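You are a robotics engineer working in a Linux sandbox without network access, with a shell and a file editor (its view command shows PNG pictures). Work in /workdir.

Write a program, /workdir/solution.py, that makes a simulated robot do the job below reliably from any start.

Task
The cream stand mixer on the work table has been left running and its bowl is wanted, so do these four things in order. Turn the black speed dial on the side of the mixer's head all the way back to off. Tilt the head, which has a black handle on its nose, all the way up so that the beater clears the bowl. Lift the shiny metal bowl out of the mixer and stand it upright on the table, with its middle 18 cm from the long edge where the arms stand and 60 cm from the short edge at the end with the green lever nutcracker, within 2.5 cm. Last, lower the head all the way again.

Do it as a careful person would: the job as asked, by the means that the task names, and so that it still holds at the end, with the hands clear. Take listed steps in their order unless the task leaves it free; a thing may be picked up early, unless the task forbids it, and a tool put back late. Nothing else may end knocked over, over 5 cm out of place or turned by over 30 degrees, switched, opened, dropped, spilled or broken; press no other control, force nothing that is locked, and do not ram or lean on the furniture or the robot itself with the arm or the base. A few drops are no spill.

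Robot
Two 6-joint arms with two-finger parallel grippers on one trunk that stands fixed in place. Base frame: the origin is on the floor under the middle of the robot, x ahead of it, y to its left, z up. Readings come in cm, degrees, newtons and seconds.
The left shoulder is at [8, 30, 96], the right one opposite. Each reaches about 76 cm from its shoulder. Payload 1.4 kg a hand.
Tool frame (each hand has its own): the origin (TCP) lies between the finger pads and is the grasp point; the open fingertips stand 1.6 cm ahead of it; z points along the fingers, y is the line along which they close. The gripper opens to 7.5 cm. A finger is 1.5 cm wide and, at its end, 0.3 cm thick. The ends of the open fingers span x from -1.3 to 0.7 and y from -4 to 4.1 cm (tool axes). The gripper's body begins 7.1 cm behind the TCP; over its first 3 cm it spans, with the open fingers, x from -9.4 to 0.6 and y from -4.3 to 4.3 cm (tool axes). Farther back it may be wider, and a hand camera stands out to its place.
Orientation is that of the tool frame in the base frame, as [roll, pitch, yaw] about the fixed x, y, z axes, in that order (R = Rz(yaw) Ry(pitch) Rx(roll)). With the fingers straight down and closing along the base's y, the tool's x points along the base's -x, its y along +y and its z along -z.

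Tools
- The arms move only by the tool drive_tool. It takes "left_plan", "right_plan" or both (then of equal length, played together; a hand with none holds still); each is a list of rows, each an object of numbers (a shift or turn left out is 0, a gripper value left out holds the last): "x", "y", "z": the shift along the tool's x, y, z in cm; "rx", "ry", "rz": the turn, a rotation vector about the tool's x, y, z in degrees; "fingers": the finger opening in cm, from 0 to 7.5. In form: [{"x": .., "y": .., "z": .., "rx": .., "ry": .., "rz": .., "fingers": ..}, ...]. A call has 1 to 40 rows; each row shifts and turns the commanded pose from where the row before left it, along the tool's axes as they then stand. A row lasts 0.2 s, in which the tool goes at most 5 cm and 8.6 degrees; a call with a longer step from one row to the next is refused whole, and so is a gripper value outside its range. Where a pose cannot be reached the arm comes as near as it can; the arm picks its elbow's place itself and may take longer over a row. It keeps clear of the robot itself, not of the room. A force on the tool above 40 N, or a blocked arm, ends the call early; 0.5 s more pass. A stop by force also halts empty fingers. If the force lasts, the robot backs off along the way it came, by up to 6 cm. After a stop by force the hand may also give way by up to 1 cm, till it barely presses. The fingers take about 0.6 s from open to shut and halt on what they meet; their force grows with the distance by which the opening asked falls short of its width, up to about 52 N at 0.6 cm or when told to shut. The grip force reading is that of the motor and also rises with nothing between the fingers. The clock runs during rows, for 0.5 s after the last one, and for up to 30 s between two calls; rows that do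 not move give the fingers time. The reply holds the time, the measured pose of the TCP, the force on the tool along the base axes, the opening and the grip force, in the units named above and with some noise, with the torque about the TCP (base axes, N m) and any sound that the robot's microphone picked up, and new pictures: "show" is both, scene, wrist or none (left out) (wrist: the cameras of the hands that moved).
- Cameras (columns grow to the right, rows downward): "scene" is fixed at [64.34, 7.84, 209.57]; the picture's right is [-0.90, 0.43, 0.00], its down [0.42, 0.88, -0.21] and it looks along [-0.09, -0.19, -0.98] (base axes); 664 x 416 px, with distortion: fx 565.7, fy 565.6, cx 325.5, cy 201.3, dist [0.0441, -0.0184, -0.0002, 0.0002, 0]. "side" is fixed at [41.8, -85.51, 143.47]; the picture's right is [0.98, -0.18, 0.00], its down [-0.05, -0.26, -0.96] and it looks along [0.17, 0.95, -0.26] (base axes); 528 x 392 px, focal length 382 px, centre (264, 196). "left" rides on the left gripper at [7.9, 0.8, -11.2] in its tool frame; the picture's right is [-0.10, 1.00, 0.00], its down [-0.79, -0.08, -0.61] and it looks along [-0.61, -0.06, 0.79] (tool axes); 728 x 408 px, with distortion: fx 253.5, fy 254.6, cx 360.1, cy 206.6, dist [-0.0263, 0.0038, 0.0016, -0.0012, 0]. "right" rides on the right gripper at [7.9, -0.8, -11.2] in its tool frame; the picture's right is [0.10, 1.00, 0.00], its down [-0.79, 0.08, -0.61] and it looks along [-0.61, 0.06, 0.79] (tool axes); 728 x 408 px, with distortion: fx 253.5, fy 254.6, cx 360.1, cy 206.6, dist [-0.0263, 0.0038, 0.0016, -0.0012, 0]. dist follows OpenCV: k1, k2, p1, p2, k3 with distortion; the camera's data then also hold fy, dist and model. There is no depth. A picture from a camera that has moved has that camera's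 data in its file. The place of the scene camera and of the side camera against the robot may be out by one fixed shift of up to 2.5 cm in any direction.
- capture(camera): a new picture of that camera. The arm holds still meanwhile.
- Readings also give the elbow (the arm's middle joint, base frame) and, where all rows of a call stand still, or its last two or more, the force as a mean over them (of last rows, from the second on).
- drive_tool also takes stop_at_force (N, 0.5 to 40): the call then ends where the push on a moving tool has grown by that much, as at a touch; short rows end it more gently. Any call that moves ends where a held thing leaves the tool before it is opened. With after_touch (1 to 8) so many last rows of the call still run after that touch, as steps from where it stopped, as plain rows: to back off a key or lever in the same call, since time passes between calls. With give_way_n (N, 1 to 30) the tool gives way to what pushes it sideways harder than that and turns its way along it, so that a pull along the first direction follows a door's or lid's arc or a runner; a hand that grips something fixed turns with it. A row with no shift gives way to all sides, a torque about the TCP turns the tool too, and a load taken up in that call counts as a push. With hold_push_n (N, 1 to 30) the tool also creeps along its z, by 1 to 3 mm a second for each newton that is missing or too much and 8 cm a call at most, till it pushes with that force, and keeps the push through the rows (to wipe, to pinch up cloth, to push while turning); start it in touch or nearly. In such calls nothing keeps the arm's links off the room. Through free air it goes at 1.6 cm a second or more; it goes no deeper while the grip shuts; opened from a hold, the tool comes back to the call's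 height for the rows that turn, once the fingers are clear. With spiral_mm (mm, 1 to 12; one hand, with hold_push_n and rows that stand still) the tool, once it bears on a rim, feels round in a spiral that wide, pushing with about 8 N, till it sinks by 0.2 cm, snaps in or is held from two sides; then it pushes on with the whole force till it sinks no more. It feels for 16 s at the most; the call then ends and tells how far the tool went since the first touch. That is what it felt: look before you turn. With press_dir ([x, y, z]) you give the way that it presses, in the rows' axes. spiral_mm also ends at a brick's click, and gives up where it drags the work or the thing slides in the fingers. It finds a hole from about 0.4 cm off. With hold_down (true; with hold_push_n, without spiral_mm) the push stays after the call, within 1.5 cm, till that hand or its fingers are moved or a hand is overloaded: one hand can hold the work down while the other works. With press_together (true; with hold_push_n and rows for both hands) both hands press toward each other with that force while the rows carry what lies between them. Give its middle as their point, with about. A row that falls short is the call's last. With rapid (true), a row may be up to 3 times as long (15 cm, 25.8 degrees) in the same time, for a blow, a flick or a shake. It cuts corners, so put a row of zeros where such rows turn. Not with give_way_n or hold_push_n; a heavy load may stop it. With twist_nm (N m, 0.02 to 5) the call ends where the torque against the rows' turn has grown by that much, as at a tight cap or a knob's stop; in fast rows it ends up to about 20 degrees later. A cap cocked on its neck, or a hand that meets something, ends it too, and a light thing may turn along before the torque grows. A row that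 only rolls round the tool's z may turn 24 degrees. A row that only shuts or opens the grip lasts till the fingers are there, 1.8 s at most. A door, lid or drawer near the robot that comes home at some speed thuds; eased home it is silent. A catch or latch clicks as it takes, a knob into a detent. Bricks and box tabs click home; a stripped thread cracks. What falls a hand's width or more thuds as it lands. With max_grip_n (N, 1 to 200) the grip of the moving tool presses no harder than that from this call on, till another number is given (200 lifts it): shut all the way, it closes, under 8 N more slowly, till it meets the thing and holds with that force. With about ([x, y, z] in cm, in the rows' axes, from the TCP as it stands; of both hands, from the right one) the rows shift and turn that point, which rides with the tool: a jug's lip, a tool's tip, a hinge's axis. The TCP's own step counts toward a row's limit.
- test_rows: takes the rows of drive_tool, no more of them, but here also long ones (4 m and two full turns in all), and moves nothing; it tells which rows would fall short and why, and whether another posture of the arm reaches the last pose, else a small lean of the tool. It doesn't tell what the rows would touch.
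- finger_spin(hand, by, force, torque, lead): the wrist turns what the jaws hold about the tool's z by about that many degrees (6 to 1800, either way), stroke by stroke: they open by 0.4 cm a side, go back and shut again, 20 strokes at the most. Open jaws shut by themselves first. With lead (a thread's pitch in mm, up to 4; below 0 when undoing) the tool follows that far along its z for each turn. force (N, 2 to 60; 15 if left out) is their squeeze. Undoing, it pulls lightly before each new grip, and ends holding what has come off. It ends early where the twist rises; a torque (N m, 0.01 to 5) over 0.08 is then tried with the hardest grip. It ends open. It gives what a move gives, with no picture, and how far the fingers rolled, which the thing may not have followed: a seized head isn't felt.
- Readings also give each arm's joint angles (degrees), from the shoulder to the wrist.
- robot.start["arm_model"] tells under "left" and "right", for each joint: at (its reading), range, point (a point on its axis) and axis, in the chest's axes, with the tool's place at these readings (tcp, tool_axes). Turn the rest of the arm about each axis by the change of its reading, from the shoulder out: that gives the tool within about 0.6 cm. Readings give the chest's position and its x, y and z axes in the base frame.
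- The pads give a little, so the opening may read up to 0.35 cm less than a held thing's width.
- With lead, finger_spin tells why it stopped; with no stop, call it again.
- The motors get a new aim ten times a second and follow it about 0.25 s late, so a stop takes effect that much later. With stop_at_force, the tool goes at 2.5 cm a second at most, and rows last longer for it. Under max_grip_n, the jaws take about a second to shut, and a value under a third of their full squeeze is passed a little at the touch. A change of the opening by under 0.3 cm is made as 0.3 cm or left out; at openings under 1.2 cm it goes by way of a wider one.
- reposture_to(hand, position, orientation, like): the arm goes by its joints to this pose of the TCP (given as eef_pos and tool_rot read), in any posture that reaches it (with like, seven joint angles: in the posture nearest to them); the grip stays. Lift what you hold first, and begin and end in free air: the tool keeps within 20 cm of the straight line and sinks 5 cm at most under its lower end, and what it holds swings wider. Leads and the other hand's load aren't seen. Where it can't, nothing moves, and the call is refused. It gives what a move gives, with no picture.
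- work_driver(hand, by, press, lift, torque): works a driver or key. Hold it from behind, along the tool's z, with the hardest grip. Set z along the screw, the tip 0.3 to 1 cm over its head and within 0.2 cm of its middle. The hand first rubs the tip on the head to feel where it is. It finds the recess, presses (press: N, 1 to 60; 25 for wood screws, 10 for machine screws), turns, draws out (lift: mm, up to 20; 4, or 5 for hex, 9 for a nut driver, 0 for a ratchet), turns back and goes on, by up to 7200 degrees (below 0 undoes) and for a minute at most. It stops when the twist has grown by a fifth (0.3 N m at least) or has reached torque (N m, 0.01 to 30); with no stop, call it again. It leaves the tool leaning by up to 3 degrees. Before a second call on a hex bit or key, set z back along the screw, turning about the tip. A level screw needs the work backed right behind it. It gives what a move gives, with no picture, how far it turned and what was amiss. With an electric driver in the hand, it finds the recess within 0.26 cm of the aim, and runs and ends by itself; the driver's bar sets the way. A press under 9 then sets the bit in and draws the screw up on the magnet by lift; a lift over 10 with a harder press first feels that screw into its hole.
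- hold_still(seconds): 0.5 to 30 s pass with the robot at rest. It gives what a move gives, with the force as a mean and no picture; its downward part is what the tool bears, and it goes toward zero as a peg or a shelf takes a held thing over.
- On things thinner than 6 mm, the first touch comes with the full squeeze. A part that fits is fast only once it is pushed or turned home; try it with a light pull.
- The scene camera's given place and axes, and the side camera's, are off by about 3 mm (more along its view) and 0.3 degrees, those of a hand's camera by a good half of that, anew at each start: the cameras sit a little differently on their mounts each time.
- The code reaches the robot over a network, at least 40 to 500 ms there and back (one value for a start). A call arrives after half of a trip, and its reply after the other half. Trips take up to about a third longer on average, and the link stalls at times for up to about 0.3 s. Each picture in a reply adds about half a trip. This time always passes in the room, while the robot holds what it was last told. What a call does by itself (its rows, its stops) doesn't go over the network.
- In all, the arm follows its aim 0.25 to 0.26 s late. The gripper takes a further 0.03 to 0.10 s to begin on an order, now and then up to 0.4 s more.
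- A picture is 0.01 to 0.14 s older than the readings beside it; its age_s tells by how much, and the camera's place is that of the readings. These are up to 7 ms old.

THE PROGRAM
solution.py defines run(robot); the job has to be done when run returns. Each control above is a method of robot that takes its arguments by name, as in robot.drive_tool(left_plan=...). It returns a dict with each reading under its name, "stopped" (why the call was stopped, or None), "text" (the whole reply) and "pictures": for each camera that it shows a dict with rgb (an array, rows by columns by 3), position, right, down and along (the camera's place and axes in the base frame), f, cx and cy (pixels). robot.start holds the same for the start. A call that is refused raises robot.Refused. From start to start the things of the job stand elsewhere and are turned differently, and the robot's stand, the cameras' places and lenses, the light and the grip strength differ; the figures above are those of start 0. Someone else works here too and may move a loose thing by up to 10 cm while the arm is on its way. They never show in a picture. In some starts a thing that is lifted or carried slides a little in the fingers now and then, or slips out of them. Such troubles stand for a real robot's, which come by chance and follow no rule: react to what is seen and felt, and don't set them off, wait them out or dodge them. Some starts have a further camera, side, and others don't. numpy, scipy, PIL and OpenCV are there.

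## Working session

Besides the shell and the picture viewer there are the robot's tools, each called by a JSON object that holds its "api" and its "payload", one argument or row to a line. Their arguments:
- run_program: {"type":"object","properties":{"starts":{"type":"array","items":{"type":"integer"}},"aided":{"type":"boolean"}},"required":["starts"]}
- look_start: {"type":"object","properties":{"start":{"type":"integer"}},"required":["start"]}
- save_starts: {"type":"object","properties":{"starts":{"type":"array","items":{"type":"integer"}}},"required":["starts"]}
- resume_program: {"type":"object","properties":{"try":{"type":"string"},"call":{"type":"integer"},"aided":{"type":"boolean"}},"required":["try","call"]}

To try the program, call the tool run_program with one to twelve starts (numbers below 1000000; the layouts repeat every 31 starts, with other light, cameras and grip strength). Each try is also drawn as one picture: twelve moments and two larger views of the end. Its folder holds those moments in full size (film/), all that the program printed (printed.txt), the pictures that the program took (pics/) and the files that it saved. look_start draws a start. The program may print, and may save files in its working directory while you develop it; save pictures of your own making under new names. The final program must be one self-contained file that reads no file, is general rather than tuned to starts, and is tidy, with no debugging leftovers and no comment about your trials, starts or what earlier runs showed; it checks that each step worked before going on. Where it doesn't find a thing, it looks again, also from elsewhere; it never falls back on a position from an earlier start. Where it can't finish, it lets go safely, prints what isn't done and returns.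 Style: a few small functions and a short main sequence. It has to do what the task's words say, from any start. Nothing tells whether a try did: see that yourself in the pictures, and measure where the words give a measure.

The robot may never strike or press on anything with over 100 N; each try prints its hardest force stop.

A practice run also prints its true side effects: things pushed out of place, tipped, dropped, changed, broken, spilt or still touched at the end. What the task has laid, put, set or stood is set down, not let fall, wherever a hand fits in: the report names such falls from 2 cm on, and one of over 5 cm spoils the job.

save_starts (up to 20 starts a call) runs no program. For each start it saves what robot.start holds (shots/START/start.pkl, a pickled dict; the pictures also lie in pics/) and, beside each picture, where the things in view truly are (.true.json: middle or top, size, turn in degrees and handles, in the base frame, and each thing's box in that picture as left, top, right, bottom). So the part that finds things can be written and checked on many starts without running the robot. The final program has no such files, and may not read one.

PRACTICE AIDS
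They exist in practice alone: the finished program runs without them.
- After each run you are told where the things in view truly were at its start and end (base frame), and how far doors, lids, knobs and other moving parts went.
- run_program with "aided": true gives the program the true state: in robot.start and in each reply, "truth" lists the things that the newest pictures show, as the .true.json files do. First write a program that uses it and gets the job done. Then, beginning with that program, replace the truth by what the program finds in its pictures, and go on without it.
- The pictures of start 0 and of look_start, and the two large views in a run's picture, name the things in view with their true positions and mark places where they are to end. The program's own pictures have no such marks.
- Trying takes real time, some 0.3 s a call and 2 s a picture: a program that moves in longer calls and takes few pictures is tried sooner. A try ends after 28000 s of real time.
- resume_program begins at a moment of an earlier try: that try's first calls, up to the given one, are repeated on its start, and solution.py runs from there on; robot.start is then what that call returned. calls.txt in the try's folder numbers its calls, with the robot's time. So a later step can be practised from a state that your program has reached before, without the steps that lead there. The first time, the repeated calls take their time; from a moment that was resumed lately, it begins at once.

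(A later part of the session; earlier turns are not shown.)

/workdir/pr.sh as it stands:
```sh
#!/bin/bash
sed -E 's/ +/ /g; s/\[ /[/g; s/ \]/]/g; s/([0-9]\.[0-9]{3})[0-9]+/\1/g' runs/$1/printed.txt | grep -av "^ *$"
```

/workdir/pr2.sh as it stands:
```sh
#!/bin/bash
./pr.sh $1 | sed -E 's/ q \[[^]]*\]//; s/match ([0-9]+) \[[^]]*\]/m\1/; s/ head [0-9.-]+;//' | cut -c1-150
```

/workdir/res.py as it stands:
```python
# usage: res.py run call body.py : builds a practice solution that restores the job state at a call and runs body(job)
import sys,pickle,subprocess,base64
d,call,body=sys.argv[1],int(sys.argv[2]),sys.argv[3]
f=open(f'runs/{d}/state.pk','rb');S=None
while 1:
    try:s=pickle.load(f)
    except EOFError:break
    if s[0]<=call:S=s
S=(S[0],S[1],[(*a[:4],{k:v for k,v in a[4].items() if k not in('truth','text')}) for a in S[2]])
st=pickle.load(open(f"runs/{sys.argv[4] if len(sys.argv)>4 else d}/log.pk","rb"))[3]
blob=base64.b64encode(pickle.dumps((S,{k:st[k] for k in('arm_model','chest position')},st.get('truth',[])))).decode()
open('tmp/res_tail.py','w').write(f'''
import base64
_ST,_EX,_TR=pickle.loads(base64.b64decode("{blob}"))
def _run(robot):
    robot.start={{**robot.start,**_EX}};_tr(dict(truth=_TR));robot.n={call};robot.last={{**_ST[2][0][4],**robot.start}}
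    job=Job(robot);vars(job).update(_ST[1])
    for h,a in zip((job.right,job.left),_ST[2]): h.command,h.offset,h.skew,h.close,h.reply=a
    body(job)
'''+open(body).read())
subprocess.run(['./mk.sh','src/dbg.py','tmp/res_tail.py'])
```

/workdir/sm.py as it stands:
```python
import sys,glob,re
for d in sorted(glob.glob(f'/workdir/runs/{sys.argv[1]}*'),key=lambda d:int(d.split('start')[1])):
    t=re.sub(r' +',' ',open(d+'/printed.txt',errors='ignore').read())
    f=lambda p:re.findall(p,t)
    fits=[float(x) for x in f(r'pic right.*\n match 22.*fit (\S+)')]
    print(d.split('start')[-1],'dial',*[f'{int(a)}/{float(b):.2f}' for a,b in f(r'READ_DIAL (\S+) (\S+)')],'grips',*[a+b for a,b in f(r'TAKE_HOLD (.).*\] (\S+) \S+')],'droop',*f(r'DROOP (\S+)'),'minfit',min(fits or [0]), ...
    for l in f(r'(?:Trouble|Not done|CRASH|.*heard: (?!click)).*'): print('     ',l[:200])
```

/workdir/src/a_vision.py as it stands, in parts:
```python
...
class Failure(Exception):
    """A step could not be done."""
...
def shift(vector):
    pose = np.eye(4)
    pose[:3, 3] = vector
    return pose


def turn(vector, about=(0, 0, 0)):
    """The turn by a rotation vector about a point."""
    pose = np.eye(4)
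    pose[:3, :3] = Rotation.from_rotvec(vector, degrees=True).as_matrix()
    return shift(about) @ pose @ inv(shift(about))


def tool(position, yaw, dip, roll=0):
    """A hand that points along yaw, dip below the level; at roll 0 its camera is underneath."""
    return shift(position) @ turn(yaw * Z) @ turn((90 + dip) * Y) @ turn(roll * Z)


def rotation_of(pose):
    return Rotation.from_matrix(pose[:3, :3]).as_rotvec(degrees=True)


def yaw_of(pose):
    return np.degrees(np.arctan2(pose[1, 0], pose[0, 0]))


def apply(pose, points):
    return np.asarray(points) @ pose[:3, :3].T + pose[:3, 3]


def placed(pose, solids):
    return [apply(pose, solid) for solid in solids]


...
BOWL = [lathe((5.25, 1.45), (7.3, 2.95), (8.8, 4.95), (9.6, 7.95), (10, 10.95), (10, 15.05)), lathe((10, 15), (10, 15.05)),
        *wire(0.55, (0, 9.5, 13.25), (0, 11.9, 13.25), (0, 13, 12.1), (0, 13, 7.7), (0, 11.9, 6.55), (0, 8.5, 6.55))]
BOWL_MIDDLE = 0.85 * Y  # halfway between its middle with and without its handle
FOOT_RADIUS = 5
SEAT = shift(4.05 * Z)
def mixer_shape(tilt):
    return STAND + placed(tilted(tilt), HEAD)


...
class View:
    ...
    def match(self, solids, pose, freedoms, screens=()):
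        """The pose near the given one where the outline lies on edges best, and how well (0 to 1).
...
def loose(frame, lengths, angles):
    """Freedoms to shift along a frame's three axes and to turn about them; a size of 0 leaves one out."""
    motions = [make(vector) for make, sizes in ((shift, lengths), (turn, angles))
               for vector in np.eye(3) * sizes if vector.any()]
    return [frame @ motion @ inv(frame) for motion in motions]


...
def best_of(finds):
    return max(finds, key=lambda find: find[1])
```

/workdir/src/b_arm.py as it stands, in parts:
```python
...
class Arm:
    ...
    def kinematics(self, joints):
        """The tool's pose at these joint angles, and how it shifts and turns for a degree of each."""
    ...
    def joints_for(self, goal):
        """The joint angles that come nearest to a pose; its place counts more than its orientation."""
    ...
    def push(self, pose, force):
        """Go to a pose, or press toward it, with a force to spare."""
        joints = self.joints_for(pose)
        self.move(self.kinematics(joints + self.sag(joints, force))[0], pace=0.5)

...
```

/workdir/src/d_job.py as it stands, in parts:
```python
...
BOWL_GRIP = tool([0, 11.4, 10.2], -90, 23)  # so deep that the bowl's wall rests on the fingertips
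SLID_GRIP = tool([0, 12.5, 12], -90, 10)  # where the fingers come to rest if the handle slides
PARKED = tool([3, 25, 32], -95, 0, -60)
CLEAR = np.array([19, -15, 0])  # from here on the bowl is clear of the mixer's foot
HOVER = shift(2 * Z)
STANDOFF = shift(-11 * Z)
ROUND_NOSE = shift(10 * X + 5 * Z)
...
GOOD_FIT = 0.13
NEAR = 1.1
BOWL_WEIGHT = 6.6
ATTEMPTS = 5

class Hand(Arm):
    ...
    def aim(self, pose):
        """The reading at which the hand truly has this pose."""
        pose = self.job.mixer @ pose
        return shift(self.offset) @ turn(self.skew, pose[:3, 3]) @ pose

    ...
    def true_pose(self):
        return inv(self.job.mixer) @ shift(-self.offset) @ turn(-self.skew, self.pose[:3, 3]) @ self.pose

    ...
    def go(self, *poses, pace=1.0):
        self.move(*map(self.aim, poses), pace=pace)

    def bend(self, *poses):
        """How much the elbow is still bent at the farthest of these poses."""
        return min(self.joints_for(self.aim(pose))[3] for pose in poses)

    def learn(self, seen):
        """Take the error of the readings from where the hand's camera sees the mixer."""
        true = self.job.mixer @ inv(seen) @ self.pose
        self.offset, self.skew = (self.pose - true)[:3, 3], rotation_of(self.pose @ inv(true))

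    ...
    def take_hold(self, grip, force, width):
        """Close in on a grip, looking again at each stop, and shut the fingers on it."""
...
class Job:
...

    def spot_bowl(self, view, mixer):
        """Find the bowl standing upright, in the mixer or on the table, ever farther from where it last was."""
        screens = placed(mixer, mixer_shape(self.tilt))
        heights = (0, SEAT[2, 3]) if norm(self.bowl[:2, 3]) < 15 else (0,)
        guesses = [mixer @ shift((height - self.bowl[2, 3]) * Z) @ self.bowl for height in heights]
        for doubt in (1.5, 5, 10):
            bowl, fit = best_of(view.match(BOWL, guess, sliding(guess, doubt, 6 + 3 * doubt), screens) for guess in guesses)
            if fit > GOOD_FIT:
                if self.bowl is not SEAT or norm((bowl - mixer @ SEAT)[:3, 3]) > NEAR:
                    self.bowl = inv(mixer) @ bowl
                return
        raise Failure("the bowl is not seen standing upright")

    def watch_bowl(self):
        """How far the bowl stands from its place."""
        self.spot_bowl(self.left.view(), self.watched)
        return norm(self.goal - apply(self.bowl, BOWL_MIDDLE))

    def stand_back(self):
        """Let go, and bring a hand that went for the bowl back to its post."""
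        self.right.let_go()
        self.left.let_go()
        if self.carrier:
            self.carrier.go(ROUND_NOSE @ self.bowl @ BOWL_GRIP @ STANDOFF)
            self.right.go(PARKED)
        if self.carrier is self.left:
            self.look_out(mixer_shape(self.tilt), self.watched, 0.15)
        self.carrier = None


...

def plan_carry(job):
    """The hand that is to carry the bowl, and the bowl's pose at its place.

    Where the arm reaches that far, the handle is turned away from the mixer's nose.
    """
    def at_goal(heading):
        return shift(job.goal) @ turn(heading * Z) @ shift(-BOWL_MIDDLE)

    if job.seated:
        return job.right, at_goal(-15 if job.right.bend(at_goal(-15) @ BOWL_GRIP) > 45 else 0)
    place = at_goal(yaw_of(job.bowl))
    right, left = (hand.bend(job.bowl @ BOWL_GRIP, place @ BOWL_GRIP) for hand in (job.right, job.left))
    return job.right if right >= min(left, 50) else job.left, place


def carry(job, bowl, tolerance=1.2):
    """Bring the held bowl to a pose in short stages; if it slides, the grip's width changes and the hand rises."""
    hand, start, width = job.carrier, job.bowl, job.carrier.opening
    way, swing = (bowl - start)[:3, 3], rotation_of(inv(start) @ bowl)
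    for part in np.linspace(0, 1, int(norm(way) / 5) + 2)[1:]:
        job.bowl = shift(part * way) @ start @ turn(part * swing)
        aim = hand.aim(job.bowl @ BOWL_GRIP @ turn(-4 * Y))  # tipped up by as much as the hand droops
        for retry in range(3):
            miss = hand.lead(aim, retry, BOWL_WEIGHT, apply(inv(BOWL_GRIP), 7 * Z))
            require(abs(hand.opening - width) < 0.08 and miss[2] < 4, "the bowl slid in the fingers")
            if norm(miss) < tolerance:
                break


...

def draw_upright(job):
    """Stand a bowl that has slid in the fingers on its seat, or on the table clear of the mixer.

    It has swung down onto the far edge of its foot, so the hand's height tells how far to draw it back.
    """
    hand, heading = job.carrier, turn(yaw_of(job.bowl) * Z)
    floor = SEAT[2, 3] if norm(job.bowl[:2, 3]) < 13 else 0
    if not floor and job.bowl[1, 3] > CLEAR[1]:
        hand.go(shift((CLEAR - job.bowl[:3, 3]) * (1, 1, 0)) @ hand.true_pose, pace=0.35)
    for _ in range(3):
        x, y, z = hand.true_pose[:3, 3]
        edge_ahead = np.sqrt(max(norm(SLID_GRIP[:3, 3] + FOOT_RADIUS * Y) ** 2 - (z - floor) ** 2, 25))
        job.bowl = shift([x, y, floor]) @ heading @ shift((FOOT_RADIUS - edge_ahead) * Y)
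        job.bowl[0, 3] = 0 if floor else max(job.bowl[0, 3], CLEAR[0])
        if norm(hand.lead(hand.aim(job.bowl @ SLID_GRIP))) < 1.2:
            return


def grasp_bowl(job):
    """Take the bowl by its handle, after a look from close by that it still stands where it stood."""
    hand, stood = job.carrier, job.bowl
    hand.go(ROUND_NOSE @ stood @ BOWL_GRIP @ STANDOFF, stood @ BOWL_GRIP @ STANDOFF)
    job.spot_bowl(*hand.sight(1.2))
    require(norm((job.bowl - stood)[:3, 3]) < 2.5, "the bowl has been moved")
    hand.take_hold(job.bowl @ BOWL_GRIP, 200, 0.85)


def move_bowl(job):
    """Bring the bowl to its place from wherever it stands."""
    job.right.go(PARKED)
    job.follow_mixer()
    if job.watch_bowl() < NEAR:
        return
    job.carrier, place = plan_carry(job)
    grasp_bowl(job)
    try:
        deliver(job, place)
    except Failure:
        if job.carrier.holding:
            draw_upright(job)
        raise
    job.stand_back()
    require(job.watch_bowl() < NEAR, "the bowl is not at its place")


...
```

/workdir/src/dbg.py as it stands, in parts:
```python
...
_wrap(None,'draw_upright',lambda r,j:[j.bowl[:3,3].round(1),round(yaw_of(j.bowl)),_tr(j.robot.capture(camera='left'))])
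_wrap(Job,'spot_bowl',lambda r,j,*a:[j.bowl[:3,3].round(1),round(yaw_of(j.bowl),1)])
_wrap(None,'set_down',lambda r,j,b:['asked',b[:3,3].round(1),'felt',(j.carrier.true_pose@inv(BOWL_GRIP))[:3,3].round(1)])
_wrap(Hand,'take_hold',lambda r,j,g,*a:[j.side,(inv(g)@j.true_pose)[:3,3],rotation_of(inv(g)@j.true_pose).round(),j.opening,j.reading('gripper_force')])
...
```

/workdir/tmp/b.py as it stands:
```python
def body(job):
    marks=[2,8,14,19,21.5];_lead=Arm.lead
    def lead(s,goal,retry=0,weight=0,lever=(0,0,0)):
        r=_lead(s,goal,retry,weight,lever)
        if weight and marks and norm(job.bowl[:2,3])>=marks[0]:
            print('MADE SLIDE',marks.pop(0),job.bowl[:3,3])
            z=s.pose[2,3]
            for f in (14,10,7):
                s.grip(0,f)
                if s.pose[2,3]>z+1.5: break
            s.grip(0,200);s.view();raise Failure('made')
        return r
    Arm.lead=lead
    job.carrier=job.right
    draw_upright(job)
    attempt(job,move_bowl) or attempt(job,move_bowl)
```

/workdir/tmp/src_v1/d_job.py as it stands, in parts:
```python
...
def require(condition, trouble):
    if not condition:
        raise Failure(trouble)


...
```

View /workdir/tmp/m.png

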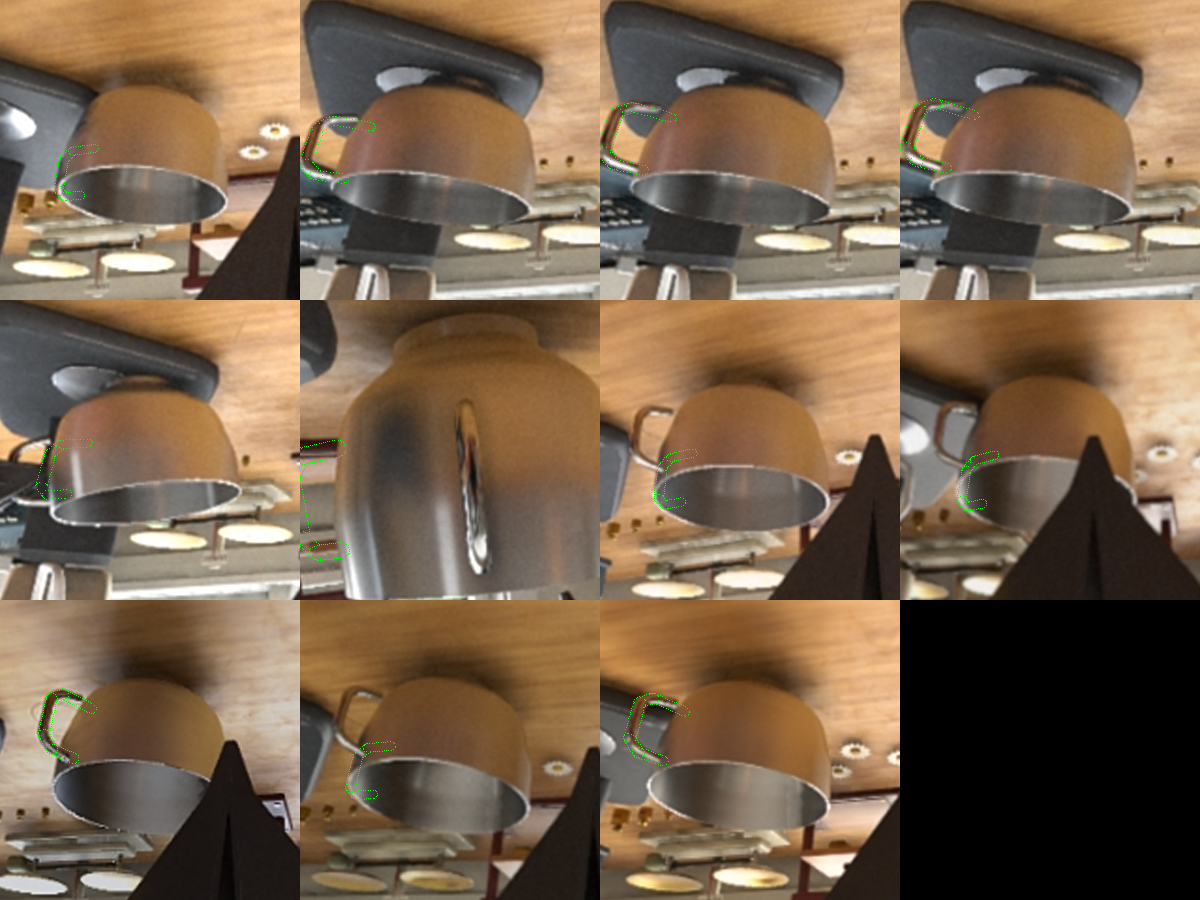

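```bash
cd /workdir && python3 - <<'E'
p='/workdir/src/d_job.py';t=open(p).read()
def rep(a,b):
    global t
    assert t.count(a)==1,a
    t=t.replace(a,b)
rep(t[t.index("def draw_upright"):t.index("def move_bowl")],'''def draw_upright(job):
    """Stand a bowl that has slid in the fingers back on its seat, or on the table clear of the mixer.

    It has swung down onto the far edge of its foot, so the hand's height tells how far to draw it back.
    """
    hand, heading = job.carrier, turn(yaw_of(job.bowl) * Z)
    floor = SEAT[2, 3] if norm(job.bowl[:2, 3]) < 13 else 0
    if not floor and job.bowl[1, 3] > CLEAR[1]:
        hand.go(shift((CLEAR - job.bowl[:3, 3]) * (1, 1, 0)) @ hand.true_pose, pace=0.35)
    for _ in range(3):
        x, y, z = hand.true_pose[:3, 3]
        edge_ahead = np.sqrt(max(norm(SLID_GRIP[:3, 3] + FOOT_RADIUS * Y) ** 2 - (z - floor) ** 2, 25))
        y += FOOT_RADIUS - edge_ahead
        job.bowl = shift([-1, max(y, 0), floor] if floor else [max(job.bowl[0, 3], CLEAR[0]), y, 0]) @ heading
        hand.push(hand.aim(job.bowl @ SLID_GRIP), -2 * Z)
        if hand.true_pose[2, 3] - floor < SLID_GRIP[2, 3] + 1:
            return


def grasp_bowl(job):
    """Take the bowl by its handle, if it still stands where it stood when the hand set out."""
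    hand, stood = job.carrier, job.bowl
    hand.go(ROUND_NOSE @ stood @ BOWL_GRIP @ STANDOFF, stood @ BOWL_GRIP @ STANDOFF)
    if hand is job.right:
        job.watch_bowl()
    require(norm((job.bowl - stood)[:3, 3]) < 2.5, "the bowl has been moved")
    hand.take_hold(job.bowl @ BOWL_GRIP, 200, 0.85)


''')
rep(t[t.index("    def spot_bowl"):t.index("    def stand_back")],'''    def watch_bowl(self):
        """Find the bowl standing upright, in the mixer or on the table, and tell how far it is from its place."""
        screens = placed(self.watched, mixer_shape(self.tilt))
        heights = (0, SEAT[2, 3]) if norm(self.bowl[:2, 3]) < 15 else (0,)
        guesses = [self.watched @ shift((height - self.bowl[2, 3]) * Z) @ self.bowl for height in heights]
        for doubt, lean in ((1.5, 0), (1.5, 4), (5, 0), (10, 0)):
            view = self.left.view()
            bowl, fit = best_of(view.match(BOWL, guess, loose(guess, doubt * (X + Y), (lean, lean, 12)), screens)
                                for guess in guesses)
            if fit > GOOD_FIT + lean / 200:
                if self.bowl is not SEAT or norm((bowl - self.watched @ SEAT)[:3, 3]) > NEAR:
                    self.bowl = inv(self.watched) @ bowl
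                return norm(self.goal - apply(self.bowl, BOWL_MIDDLE))
        raise Failure("the bowl is not seen standing upright")

''')
rep("tool([0, 12.5, 12], -90, 10)","tool([0, 12.5, 11.7], -90, 10)")
rep("[19, -15, 0]","[20, -15, 0]")
open(p,'w').write(t)
p='/workdir/src/dbg.py';t=open(p).read()
rep("\n_wrap(Job,'spot_bowl',lambda r,j,*a:[j.bowl[:3,3].round(1),round(yaw_of(j.bowl),1)])","")
open(p,'w').write(t)
E
python3 res.py 016_start25 74 tmp/b.py
```

```text
(no output)
```

{"api": "resume_program", "payload": {
  "try": "016_start25",
  "call": 74,
  "aided": true
}}

```text
start 25: the program ran to its end; ended at 644 s after 246 calls; force stops 0; side effects: none; picture: runs/025_start25/film.png
truly, at the start (base frame, cm): stand mixer speed dial middle [69.9, -18.1, 108.8], turned to 60.0 degrees (shut 0.0, open 120.0); stand mixer head middle [69.8, -7.6, 108.6], turned to -0.0 degrees (shut 0.0, open 50.0); mixer bowl middle [62.8, -3.2, 91.6], turned -135.0 degrees; work table top [90.0, -35.0, 80.0], turned -90.0 degrees; stand mixer beater middle [64.1, -2.0, 93.1], turned to 2952.6 degrees (shut 0.0, open 180.0); stand mixer middle [69.0, -6.9, 91.2], turned -135.0 degrees; daisy head middle [80.5, 32.6, 80.7], turned -50.0 degrees; daisy head middle [82.0, 19.6, 80.7], turned 30.0 degrees
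truly, at the end (base frame, cm): stand mixer speed dial middle [74.2, -22.3, 110.6], turned to 0.0 degrees (shut 0.0, open 120.0); stand mixer head middle [75.8, -13.7, 116.2], turned to 49.9 degrees (shut 0.0, open 50.0); mixer bowl middle [64.4, 18.0, 87.5], turned -118.0 degrees; work table top [90.0, -35.0, 80.0], turned -90.0 degrees; stand mixer beater middle [63.8, -1.7, 112.4], turned to 22753.2 degrees (shut 0.0, open 180.0); stand mixer middle [69.0, -6.9, 91.2], turned -135.0 degrees
truly, parts that move: stand mixer speed dial turns from 0 (shut) to 120 (open) degrees: 60 at the start, 0 to 60 on the way, 0 at the end; stand mixer head turns from 0 (shut) to 50 (open) degrees: -0 at the start, -0 to 50 on the way, 49.9 at the end; stand mixer beater turns from 0 (shut) to 180 (open) degrees: 2952.6 at the start, 2952.6 to 22753.2 on the way, 22753.2 at the end; flower press crank turns from 0 (shut) to 1800 (open) degrees: 0 at the start, 0 to 0 on the way, 0 at the end; flower press platen slides from 0 (shut) to 86 (open) mm: 0 at the start, 0 to 0 on the way, 0 at the end
```

```bash
cd /workdir && ./pr2.sh 025_start25 | grep -a "^[A-Z]\|pic [lr]" | sed -E 's/^ \[[0-9]+\] pic [a-z]+//' | uniq
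```

```text
 bowl [1.5 -0.9 4.] yaw 3.0 tilt 1
DRAW_UPRIGHT [-1. 0. 4.] 0 bowl [1.5 -0.9 4.] yaw 3.0 tilt 1
 bowl [1.7 -1.1 4.] yaw 4.0 tilt 0
WATCH_BOWL [0.9 -0.9 4.] 3.6 miss 21.0
 bowl [1.7 -1.1 4.] yaw 4.0 tilt 0
WATCH_BOWL [0.9 -0.9 4.] 4.0 miss 21.0
 bowl [1.7 -1.1 4.] yaw 4.0 tilt 0
TAKE_HOLD right [0.26 0.01 0.01] [-0. 0. 0.] 0.77 60.4
MADE SLIDE 2 [4.24 -3.84 6.05]
 bowl [4.1 -2.3 4.7] yaw 3.0 tilt 16
 bowl [1.6 0. 4.4] yaw 9.0 tilt 4
DRAW_UPRIGHT [-1. 0. 4.] 3 bowl [1.6 0. 4.4] yaw 9.0 tilt 4
Trouble: made
 bowl [2. 0.2 4.] yaw 2.0 tilt 0
WATCH_BOWL [1.4 0.4 4.] 2.0 miss 21.7
 bowl [2. 0.2 4.] yaw 2.0 tilt 0
WATCH_BOWL [1.4 0.4 4.] 2.8 miss 21.7
 bowl [2. 0.2 4.] yaw 2.0 tilt 0
TAKE_HOLD right [0.44 0.18 0.08] [-0. 1. -0.] 0.76 59.9
 bowl [1.1 3.9 4.] yaw 8.0 tilt 5
DRAW_UPRIGHT [-1. 5.2 4.] 3 bowl [1.1 3.9 4.] yaw 8.0 tilt 5
Trouble: the bowl slid in the fingers
 bowl [1.2 3.3 4.] yaw 8.0 tilt 0
WATCH_BOWL [0.5 3.4 4.] 7.5 miss 24.6
 bowl [1.2 3.3 4.] yaw 8.0 tilt 0
WATCH_BOWL [0.5 3.4 4.] 7.6 miss 24.6
 bowl [1.2 3.3 4.] yaw 8.0 tilt 0
TAKE_HOLD right [0.28 0.12 0.07] [-0. 0. 0.] 0.77 60.2
MADE SLIDE 8 [8.69 -6.29 6.05]
 bowl [8.4 -4.5 4.7] yaw 2.0 tilt 17
 bowl [2.5 0.3 4.4] yaw 11.0 tilt 4
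DRAW_UPRIGHT [-1. 0. 4.] 3 bowl [2.5 0.3 4.4] yaw 11.0 tilt 4
Trouble: made
 bowl [2.9 0.5 4.] yaw 8.0 tilt 0
WATCH_BOWL [2.2 0.7 4.] 8.4 miss 21.5
 bowl [2.9 0.5 4.] yaw 8.0 tilt 0
WATCH_BOWL [2.2 0.7 4.] 8.3 miss 21.5
 bowl [2.9 0.5 4.] yaw 8.0 tilt 0
TAKE_HOLD right [0.18 0.11 -0.02] [-0. 0. 0.] 0.77 59.7
 bowl [2.5 1.1 4.2] yaw 12.0 tilt 8
DRAW_UPRIGHT [-1. 0.7 4.] 6 bowl [2.5 1.1 4.2] yaw 12.0 tilt 8
Trouble: the bowl slid in the fingers
 bowl [3.8 -0.4 4.] yaw 19.0 tilt 0
WATCH_BOWL [3.1 -0.2 4.] 19.8 miss 20.3
 bowl [3.8 -0.4 4.] yaw 19.0 tilt 0
WATCH_BOWL [3.1 -0.2 4.] 20.1 miss 20.3
 bowl [3.8 -0.4 4.] yaw 19.0 tilt 0
TAKE_HOLD right [0.4 0.11 0.02] [0. 0. 0.] 0.77 60.3
MADE SLIDE 14 [11.43 -9.54 6.05]
 bowl [11.8 -7.1 4.3] yaw 5.0 tilt 18
 bowl [18.6 -10.7 0.5] yaw 2.0 tilt 7
DRAW_UPRIGHT [20. -12.2 0.] 5 bowl [18.6 -10.7 0.5] yaw 2.0 tilt 7
Trouble: made
 bowl [18. -11.4 -0.] yaw 7.0 tilt 0
WATCH_BOWL [18. -11.3 0.] 6.5 miss 5.9
 bowl [18. -11.4 -0.] yaw 7.0 tilt 0
WATCH_BOWL [18. -11.3 -0.] 6.2 miss 5.9
 bowl [18. -11.4 -0.] yaw 7.0 tilt 0
TAKE_HOLD right [0.42 0.02 0.04] [-0. 1. 0.] 0.76 59.6
MADE SLIDE 19 [17.95 -11.33 2.]
 bowl [17.8 -9. 1.1] yaw 7.0 tilt 16
 bowl [19. -11.9 0.6] yaw 5.0 tilt 9
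DRAW_UPRIGHT [20. -13.8 0.] 6 bowl [19. -11.9 0.6] yaw 5.0 tilt 9
Trouble: made
 bowl [18.4 -12.5 -0.1] yaw 10.0 tilt 0
WATCH_BOWL [18.5 -12.5 -0.] 10.3 miss 5.3
 bowl [18.4 -12.5 -0.1] yaw 10.0 tilt 0
WATCH_BOWL [18.5 -12.5 -0.] 10.4 miss 5.3
 bowl [18.4 -12.5 -0.1] yaw 10.0 tilt 0
TAKE_HOLD right [0.2 0.03 0.05] [0. 0. 0.] 0.77 59.7
MADE SLIDE 21.5 [18.46 -12.47 2.]
 bowl [18.4 -10. 1.2] yaw 11.0 tilt 17
 bowl [19.1 -12.3 0.4] yaw 9.0 tilt 7
DRAW_UPRIGHT [20. -13.5 0.] 10 bowl [19.1 -12.3 0.4] yaw 9.0 tilt 7
Trouble: made
 bowl [18.5 -12.8 -0.] yaw 13.0 tilt 0
WATCH_BOWL [18.6 -12.8 -0.] 15.9 miss 5.1
 bowl [18.5 -12.8 -0.] yaw 13.0 tilt 0
WATCH_BOWL [18.6 -12.7 -0.] 16.5 miss 5.1
 bowl [18.5 -12.8 -0.] yaw 13.0 tilt 0
TAKE_HOLD right [0. 0.08 0.01] [-0. -0. 0.] 0.77 59.9
SET_DOWN asked [14.9 -16.3 0.] felt [15.2 -15.5 -0.]
 bowl [15.3 -16.5 0.] yaw 16.0 tilt 1
WATCH_BOWL [15.9 -16.6 -0.] 13.4 miss 1.1
SET_DOWN asked [14.9 -16.3 0.] felt [15.4 -15.5 -0.2]
 bowl [14.4 -16.2 0.] yaw 16.0 tilt 1
WATCH_BOWL [14.9 -15.8 -0.] 22.6 miss 0.4
 bowl [14.5 -16.1 -0.1] yaw 17.0 tilt 0
WATCH_BOWL [14.5 -16. 0.] 21.1 miss 0.5
END bowl [14.5 -16.1 -0.1] yaw 17.0 tilt 0 ERR 2.1 0.5
```

```bash
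cd /workdir && ./pr2.sh 025_start25 | grep -a -B9 "Trouble: the bowl slid" | grep -a " r \|TAKE\|--"; python3 - <<'E'
p='/workdir/src/d_job.py';t=open(p).read()
def rep(a,b):
    global t
    assert t.count(a)==1,a
    t=t.replace(a,b)
rep(t[t.index("def plan_carry"):t.index("def carry(")],'''def plan_carry(job):
    """The hand that is to carry the bowl, and the bowl's pose at its place.

    If it reaches with ease, that is the right hand, and the handle is turned away from the mixer's nose.
    """
    places = [shift(job.goal) @ turn(heading * Z) @ shift(-BOWL_MIDDLE) for heading in (-15, 0)]
    return best_of(((hand, place), min(hand.ease(job.bowl @ BOWL_GRIP), hand.ease(place @ BOWL_GRIP), 45))
                   for hand in (job.right, job.left) for place in places)[0]


''')
rep(t[t.index("    def bend"):t.index("    def learn")],'''    def ease(self, pose):
        """How easily a pose is reached: the elbow's bend there, less a toll for falling short."""
        joints = self.joints_for(self.aim(pose))
        miss = inv(self.aim(pose)) @ self.kinematics(joints)[0]
        return joints[3] - 10 * norm(miss[:3, 3]) - 5 * norm(rotation_of(miss))

''')
rep("ATTEMPTS = 5","ATTEMPTS = 8")
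open(p,'w').write(t)
E
sed -i "s/,'droop',\*f(r'DROOP (\\\\S+)')//" sm.py; ./mk.sh src/dbg.py
```

```text
 [125] r 268 at [55.3 -9. 94.7] err [-0.2 -0.1 -1.2] [0 1 0] F [1 0 -2] w 5.45 
 [126] r 270 at [55.2 -9. 94.5] err [-0.3 -0.1 -1.3] [-1 2 0] F [0 -1 -1] w 0.76 
TAKE_HOLD right [0.44 0.18 0.08] [-0. 1. -0.] 0.76 59.9
 [127] r 273 at [56. -8.6 102.] err [-0.5 -0.1 -3.2] [-2 6 0] F [3 2 1] w 0.94 
 [128] r 275 at [53.6 -13. 98.3] err [0.2 1.1 3.3] [1 -7 3] F [0 2 6] w 0.94 
 [129] r 276 at [53.3 -13.5 98.1] err [0.5 1.2 3.1] [1 -7 3] F [7 3 0] w 0.94 
 [130] r 277 at [53. -13.9 98.] err [0.5 1.1 3.] [1 -7 3] F [6 2 1] w 0.94 
--
 [182] r 379 at [55.3 -9.2 94.8] err [-0.5 -0.3 -0.3] [-1 1 0] F [-5 -1 2] w 5.49 
 [183] r 381 at [55.3 -9.2 94.8] err [-0.5 -0.2 -0.3] [-1 1 0] F [-3 -1 1] w 0.77 
TAKE_HOLD right [0.18 0.11 -0.02] [-0. 0. 0.] 0.77 59.7
 [184] r 383 at [55. -9.4 96.9] err [-1.4 -0.8 -7.8] [-4 14 -2] F [4 2 -6] w 0.77 
 [185] r 385 at [56.6 -3.7 102.] err [-0.7 -0.6 -2.4] [-2 4 0] F [-6 -3 -1] w 0.94 
 [186] r 388 at [56.2 -10.5 97.7] err [-0.3 1.3 2.9] [1 -4 4] F [-2 1 5] w 0.95 
 [187] r 389 at [56.1 -10.9 97.4] err [-0.1 1.3 2.6] [1 -4 3] F [1 2 3] w 0.95 
```

```bash
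cd /workdir && ls && wc -l src/*.py && cat src/d_job.py
```

```text
body.py
cal.pkl
cal.py
kin.py
lib0.py
mk.sh
mont.py
off.py
pics
pr.sh
pr2.sh
res.py
runs
shots
sm.py
solution.py
src
start0
summ.py
t1.py
t10.py
t11.py
t12.py
t13.py
t14.py
t15.py
t16.py
t17.py
t18.py
t19.py
t2.py
t20.py
t21.py
t22.py
t23.py
t24.py
t25.py
t26.py
t27.py
t28.py
t29.py
t3.py
t4.py
t5.py
t6.py
t7.py
t8.py
t9.py
tmp
view.py
  235 src/a_vision.py
  109 src/b_arm.py
   52 src/c_find.py
  352 src/d_job.py
   76 src/dbg.py
  824 total


# ---------------------------------------------------------------- hand and eye

DIAL_GRIP = tool(DIAL + 8.1 * Y, -90, 0, -30) @ shift(0.3 * X)
HEAD_GRIP = tool([8.9, 2.4, 28.8], -90, -15, -90)
BOWL_GRIP = tool([0, 11.4, 10.2], -90, 23)  # so deep that the bowl's wall rests on the fingertips
SLID_GRIP = tool([0, 12.5, 11.7], -90, 10)  # where the fingers come to rest if the handle slides
PARKED = tool([3, 25, 32], -95, 0, -60)
CLEAR = np.array([20, -15, 0])  # from here on the bowl is clear of the mixer's foot
HOVER = shift(2 * Z)
STANDOFF = shift(-11 * Z)
ROUND_NOSE = shift(10 * X + 5 * Z)
LOOKOUTS = [tool([31, 44, 112], -7, 61), tool([28, 36, 110], -14, 60), tool([33, 50, 110], -20, 60)]  # base frame
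OPEN = 5.5
GOOD_FIT = 0.13
NEAR = 1.1
BOWL_WEIGHT = 6.6
ATTEMPTS = 8


class Hand(Arm):
    """An arm that is led in the mixer's frame, allowing for the error of its readings."""

    def __init__(self, job, side):
        super().__init__(job.robot, side)
        self.job, self.close = job, False
        self.offset = self.skew = np.zeros(3)

    def aim(self, pose):
        """The reading at which the hand truly has this pose."""
        pose = self.job.mixer @ pose
        return shift(self.offset) @ turn(self.skew, pose[:3, 3]) @ pose

    @property
    def true_pose(self):
        return inv(self.job.mixer) @ shift(-self.offset) @ turn(-self.skew, self.pose[:3, 3]) @ self.pose

    @property
    def holding(self):
        return self.opening > 0.4

    def go(self, *poses, pace=1.0):
        self.move(*map(self.aim, poses), pace=pace)

    def ease(self, pose):
        """How easily a pose is reached: the elbow's bend there, less a toll for falling short."""
        joints = self.joints_for(self.aim(pose))
        miss = inv(self.aim(pose)) @ self.kinematics(joints)[0]
        return joints[3] - 10 * norm(miss[:3, 3]) - 5 * norm(rotation_of(miss))

    def learn(self, seen):
        """Take the error of the readings from where the hand's camera sees the mixer."""
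        true = self.job.mixer @ inv(seen) @ self.pose
        self.offset, self.skew = (self.pose - true)[:3, 3], rotation_of(self.pose @ inv(true))

    def sight(self, doubt):
        shape = mixer_shape(self.job.tilt) + placed(self.job.bowl, BOWL)
        for size in doubt * np.arange(1, 4):
            view = self.view()
            seen, fit = view.match(shape, self.pose @ inv(self.true_pose), loose(view.pose, size, 2 * size))
            if fit > GOOD_FIT:
                self.learn(seen)
                return view, seen
        raise Failure(f"the {self.side} hand's camera does not see the work where it was expected")

    def take_hold(self, grip, force, width):
        """Close in on a grip, looking again at each stop, and shut the fingers on it."""
        self.go(grip @ STANDOFF)
        self.grip(OPEN)
        self.sight(1.2)
        self.close = True
        for distance in (5, 2):
            self.settle(self.aim(grip @ shift(-distance * Z)), 0.7)
            self.sight(0.5)
        self.settle(self.aim(grip), 0.25)
        self.grip(0, force)
        require(abs(self.opening - width) < 0.45, "the fingers missed their hold")

    def let_go(self):
        """Relax, open and draw the hand back."""
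        if self.close:
            self.move(self.pose, pace=0.5)
            self.grip(OPEN)
            self.move(self.command @ shift(-10 * Z), pace=0.7)
            self.close = False


class Job:
    """What is known of the work. The left hand watches it from a lookout while the right one works.

    No two cameras agree on where things are, so the mixer's pose is kept as the scene camera
    sees it and as the left hand's does, and all else is kept in the mixer's frame.
    """

    def __init__(self, robot):
        self.robot, self.lookouts = robot, cycle(LOOKOUTS)
        self.right, self.left = Hand(self, "right"), Hand(self, "left")
        self.mixer = self.watched = self.lookout = self.goal = self.carrier = None
        self.tilt, self.bowl = 0, SEAT

    @property
    def seated(self):
        return self.bowl[2, 3] > 3

    def overview(self):
        return View(self.robot.capture(camera="scene")["pictures"]["scene"])

    def follow_mixer(self):
        """Allow for the mixer having been moved on the table."""
        view, screens = self.overview(), placed(self.mixer @ self.bowl, BOWL)
        mixer, fit = best_of(view.match(mixer_shape(self.tilt), self.mixer, sliding(self.mixer, doubt, 2 * doubt), screens)
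                             for doubt in (1, 6))
        if fit > GOOD_FIT:
            motion = inv(self.mixer) @ mixer
            self.mixer, self.watched, self.goal = mixer, self.watched @ motion, apply(inv(motion), self.goal)
            if not self.seated:
                self.bowl = inv(motion) @ self.bowl

    def look_out(self, shape, guess, doubt):
        """Bring the left hand to its lookout and find the mixer from there."""
        self.left.grip(0)
        self.left.move(self.lookout)
        view = self.left.view()
        seen, fit = best_of(view.match(shape, guess, loose(view.pose, doubt, 3)) for _ in range(3))
        require(fit > GOOD_FIT, "the left hand's camera does not see the mixer")
        self.watched = seen
        self.left.learn(seen)
        return view

    def watch_tilt(self, guess):
        freedoms = loose(self.watched @ shift(HINGE), 0.2, 20 * Y)
        head, _ = self.left.view().match(HEAD, self.watched @ tilted(guess), freedoms)
        self.tilt = np.clip(-rotation_of(inv(self.watched) @ head)[1], 0, TILT_UP)
        return self.tilt

    def watch_bowl(self):
        """Find the bowl standing upright, in the mixer or on the table, and tell how far it is from its place."""
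        screens = placed(self.watched, mixer_shape(self.tilt))
        heights = (0, SEAT[2, 3]) if norm(self.bowl[:2, 3]) < 15 else (0,)
        guesses = [self.watched @ shift((height - self.bowl[2, 3]) * Z) @ self.bowl for height in heights]
        for doubt, lean in ((1.5, 0), (1.5, 4), (5, 0), (10, 0)):
            view = self.left.view()
            bowl, fit = best_of(view.match(BOWL, guess, loose(guess, doubt * (X + Y), (lean, lean, 12)), screens)
                                for guess in guesses)
            if fit > GOOD_FIT + lean / 200:
                if self.bowl is not SEAT or norm((bowl - self.watched @ SEAT)[:3, 3]) > NEAR:
                    self.bowl = inv(self.watched) @ bowl
                return norm(self.goal - apply(self.bowl, BOWL_MIDDLE))
        raise Failure("the bowl is not seen standing upright")

    def stand_back(self):
        """Let go, and bring a hand that went for the bowl back to its post."""
        self.right.let_go()
        self.left.let_go()
        if self.carrier:
            self.carrier.go(ROUND_NOSE @ self.bowl @ BOWL_GRIP @ STANDOFF)
            self.right.go(PARKED)
        if self.carrier is self.left:
            self.look_out(mixer_shape(self.tilt), self.watched, 0.15)
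        self.carrier = None


# ---------------------------------------------------------------- the steps

def survey(job):
    """Find the mixer, and the bowl's place from the table's edges."""
    job.lookout = next(job.lookouts)
    job.left.move(job.lookout)
    job.right.move(tool([36, -38, 97], 0, 60))
    job.mixer, fit = find_mixer(job.overview())
    require(fit > GOOD_FIT, "the mixer is not in sight")
    view = job.look_out(mixer_shape(0) + placed(SEAT, BOWL), job.mixer, 1.5)
    job.goal = find_goal(view, job.watched)


def dial_angle(hand):
    """Read the dial, from another side if the first one does not show its pointer."""
    for distance, roll in ((16, -60), (14, -30), (18, -90)):
        hand.go(tool(DIAL + distance * Y, -90, 0, roll))
        angle, likeness = read_dial(*hand.sight(1.2))
        if likeness > 0.62:
            return angle
    raise Failure("the dial's pointer cannot be made out")


def switch_off(job):
    """Turn the dial past off in a light grip, so that the fingers slide on it at its stop."""
    hand = job.right
    job.follow_mixer()
    hand.go(DIAL_GRIP @ shift(-13 * Z))
    hand.sight(1.5)
    angle = dial_angle(hand)
    if angle > 6:
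        hand.take_hold(DIAL_GRIP, 20, 3.1)
        hand.go(*[turn(part * Y, DIAL) @ DIAL_GRIP for part in np.linspace(0, min(angle + 14, 80), 4)[1:]], pace=0.6)
        hand.let_go()
        require(dial_angle(hand) <= 6, "the dial is not at off")


def swing_head(job, goal, step=6):
    """Lead the held head round its hinge step by step, pushing harder where it sticks, until it is at its stop."""
    hand, tilt, way, force = job.right, job.tilt, np.sign(goal - job.tilt), 4
    for _ in range(30):
        before = hand.true_pose[:3, 3]
        aim = tilted(tilt + way * step) @ HEAD_GRIP
        aim[:3, 3] = apply(tilted(way * step), before)
        onward = job.mixer[:3, :3] @ np.cross(aim[:3, 3] - HINGE, way * Y)
        hand.push(hand.aim(aim), force * onward / norm(onward))
        require(hand.holding, "the head's handle slipped from the fingers")
        a, b = ((place - HINGE) * (1, 0, 1) for place in (before, hand.true_pose[:3, 3]))
        advance = np.degrees(np.arctan2(np.cross(b, a) @ Y * way, a @ b))
        tilt += way * advance
        if advance < step / 3 and way * (goal - tilt) < 2 * step and abs(goal - job.watch_tilt(tilt)) < 1:
            return
        force += 0.55 * (step - advance)
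        require(force < 32, "the head does not give way")
    raise Failure("the head does not come to its stop")


def tilt_head(job, goal):
    hand = job.right
    job.follow_mixer()
    if abs(job.watch_tilt(job.tilt) - goal) > 0.7:
        hand.go(tool([3, 21, 29 + job.tilt / 5], -100, 0, job.tilt - 90))
        hand.sight(1.2)
        hand.take_hold(tilted(job.tilt) @ HEAD_GRIP, 30, 1.5)
        swing_head(job, goal)
        hand.let_go()
        require(abs(job.watch_tilt(goal) - goal) < 1.5, "the head is not at its stop")
    job.tilt = goal


def plan_carry(job):
    """The hand that is to carry the bowl, and the bowl's pose at its place.

    If it reaches with ease, that is the right hand, and the handle is turned away from the mixer's nose.
    """
    places = [shift(job.goal) @ turn(heading * Z) @ shift(-BOWL_MIDDLE) for heading in (-15, 0)]
    return best_of(((hand, place), min(hand.ease(job.bowl @ BOWL_GRIP), hand.ease(place @ BOWL_GRIP), 45))
                   for hand in (job.right, job.left) for place in places)[0]


def carry(job, bowl, tolerance=1.2):
    """Bring the held bowl to a pose in short stages; if it slides, the grip's width changes and the hand rises."""
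    hand, start, width = job.carrier, job.bowl, job.carrier.opening
    way, swing = (bowl - start)[:3, 3], rotation_of(inv(start) @ bowl)
    for part in np.linspace(0, 1, int(norm(way) / 5) + 2)[1:]:
        job.bowl = shift(part * way) @ start @ turn(part * swing)
        aim = hand.aim(job.bowl @ BOWL_GRIP @ turn(-4 * Y))  # tipped up by as much as the hand droops
        for retry in range(3):
            miss = hand.lead(aim, retry, BOWL_WEIGHT, apply(inv(BOWL_GRIP), 7 * Z))
            require(abs(hand.opening - width) < 0.08 and miss[2] < 4, "the bowl slid in the fingers")
            if norm(miss) < tolerance:
                break


def set_down(job, bowl):
    """Bring the bowl over a place and let it sink until the arm no longer bears it."""
    carry(job, HOVER @ bowl, 0.6)
    job.bowl = bowl
    job.carrier.go(shift(-0.5 * Z) @ bowl @ BOWL_GRIP, pace=0.3)


def deliver(job, place):
    """Lift the held bowl, take it over the mixer's foot and set it down; correct its place before letting go."""
    hand, seated, way = job.carrier, job.seated, job.goal / norm(job.goal)
    carry(job, HOVER @ job.bowl)
    if seated:
        carry(job, HOVER @ SEAT @ shift(19 * way + X + Y))
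        carry(job, HOVER @ shift(22 * way + X + Y))
    carry(job, HOVER @ place)
    set_down(job, place)
    for _ in range(3):
        if hand is job.left or job.watch_bowl() < NEAR / 2:
            return
        hand.offset = hand.offset + job.mixer[:3, :3] @ (place - job.bowl)[:3, 3]
        set_down(job, place)


def draw_upright(job):
    """Stand a bowl that has slid in the fingers back on its seat, or on the table clear of the mixer.

    It has swung down onto the far edge of its foot, so the hand's height tells how far to draw it back.
    """
    hand, heading = job.carrier, turn(yaw_of(job.bowl) * Z)
    floor = SEAT[2, 3] if norm(job.bowl[:2, 3]) < 13 else 0
    if not floor and job.bowl[1, 3] > CLEAR[1]:
        hand.go(shift((CLEAR - job.bowl[:3, 3]) * (1, 1, 0)) @ hand.true_pose, pace=0.35)
    for _ in range(3):
        x, y, z = hand.true_pose[:3, 3]
        edge_ahead = np.sqrt(max(norm(SLID_GRIP[:3, 3] + FOOT_RADIUS * Y) ** 2 - (z - floor) ** 2, 25))
        y += FOOT_RADIUS - edge_ahead
        job.bowl = shift([-1, max(y, 0), floor] if floor else [max(job.bowl[0, 3], CLEAR[0]), y, 0]) @ heading
        hand.push(hand.aim(job.bowl @ SLID_GRIP), -2 * Z)
        if hand.true_pose[2, 3] - floor < SLID_GRIP[2, 3] + 1:
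            return


def grasp_bowl(job):
    """Take the bowl by its handle, if it still stands where it stood when the hand set out."""
    hand, stood = job.carrier, job.bowl
    hand.go(ROUND_NOSE @ stood @ BOWL_GRIP @ STANDOFF, stood @ BOWL_GRIP @ STANDOFF)
    if hand is job.right:
        job.watch_bowl()
    require(norm((job.bowl - stood)[:3, 3]) < 2.5, "the bowl has been moved")
    hand.take_hold(job.bowl @ BOWL_GRIP, 200, 0.85)


def move_bowl(job):
    """Bring the bowl to its place from wherever it stands."""
    job.right.go(PARKED)
    job.follow_mixer()
    if job.watch_bowl() < NEAR:
        return
    job.carrier, place = plan_carry(job)
    grasp_bowl(job)
    try:
        deliver(job, place)
    except Failure:
        if job.carrier.holding:
            draw_upright(job)
        raise
    job.stand_back()
    require(job.watch_bowl() < NEAR, "the bowl is not at its place")


def attempt(job, step):
    """Try a step until it has worked, standing back after each mishap."""
    for _ in range(ATTEMPTS):
        try:
            job.stand_back()
            step(job)
            return True
        except (Failure, job.robot.Refused) as trouble:
            print("Trouble:", trouble)
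    return False


def run(robot):
    job = Job(robot)
    steps = [("find the mixer and the bowl's place", survey),
             ("turn the dial to off", switch_off),
             ("tilt the head up", lambda job: tilt_head(job, TILT_UP)),
             ("stand the bowl on the table", move_bowl),
             ("lower the head", lambda job: tilt_head(job, 0)),
             ("see that the bowl is still in its place", move_bowl)]
    while steps and attempt(job, steps[0][1]):
        print("Done:", steps.pop(0)[0])
    if steps:
        attempt(job, Job.stand_back)
        print("Not done:", "; ".join(name for name, _ in steps))
```

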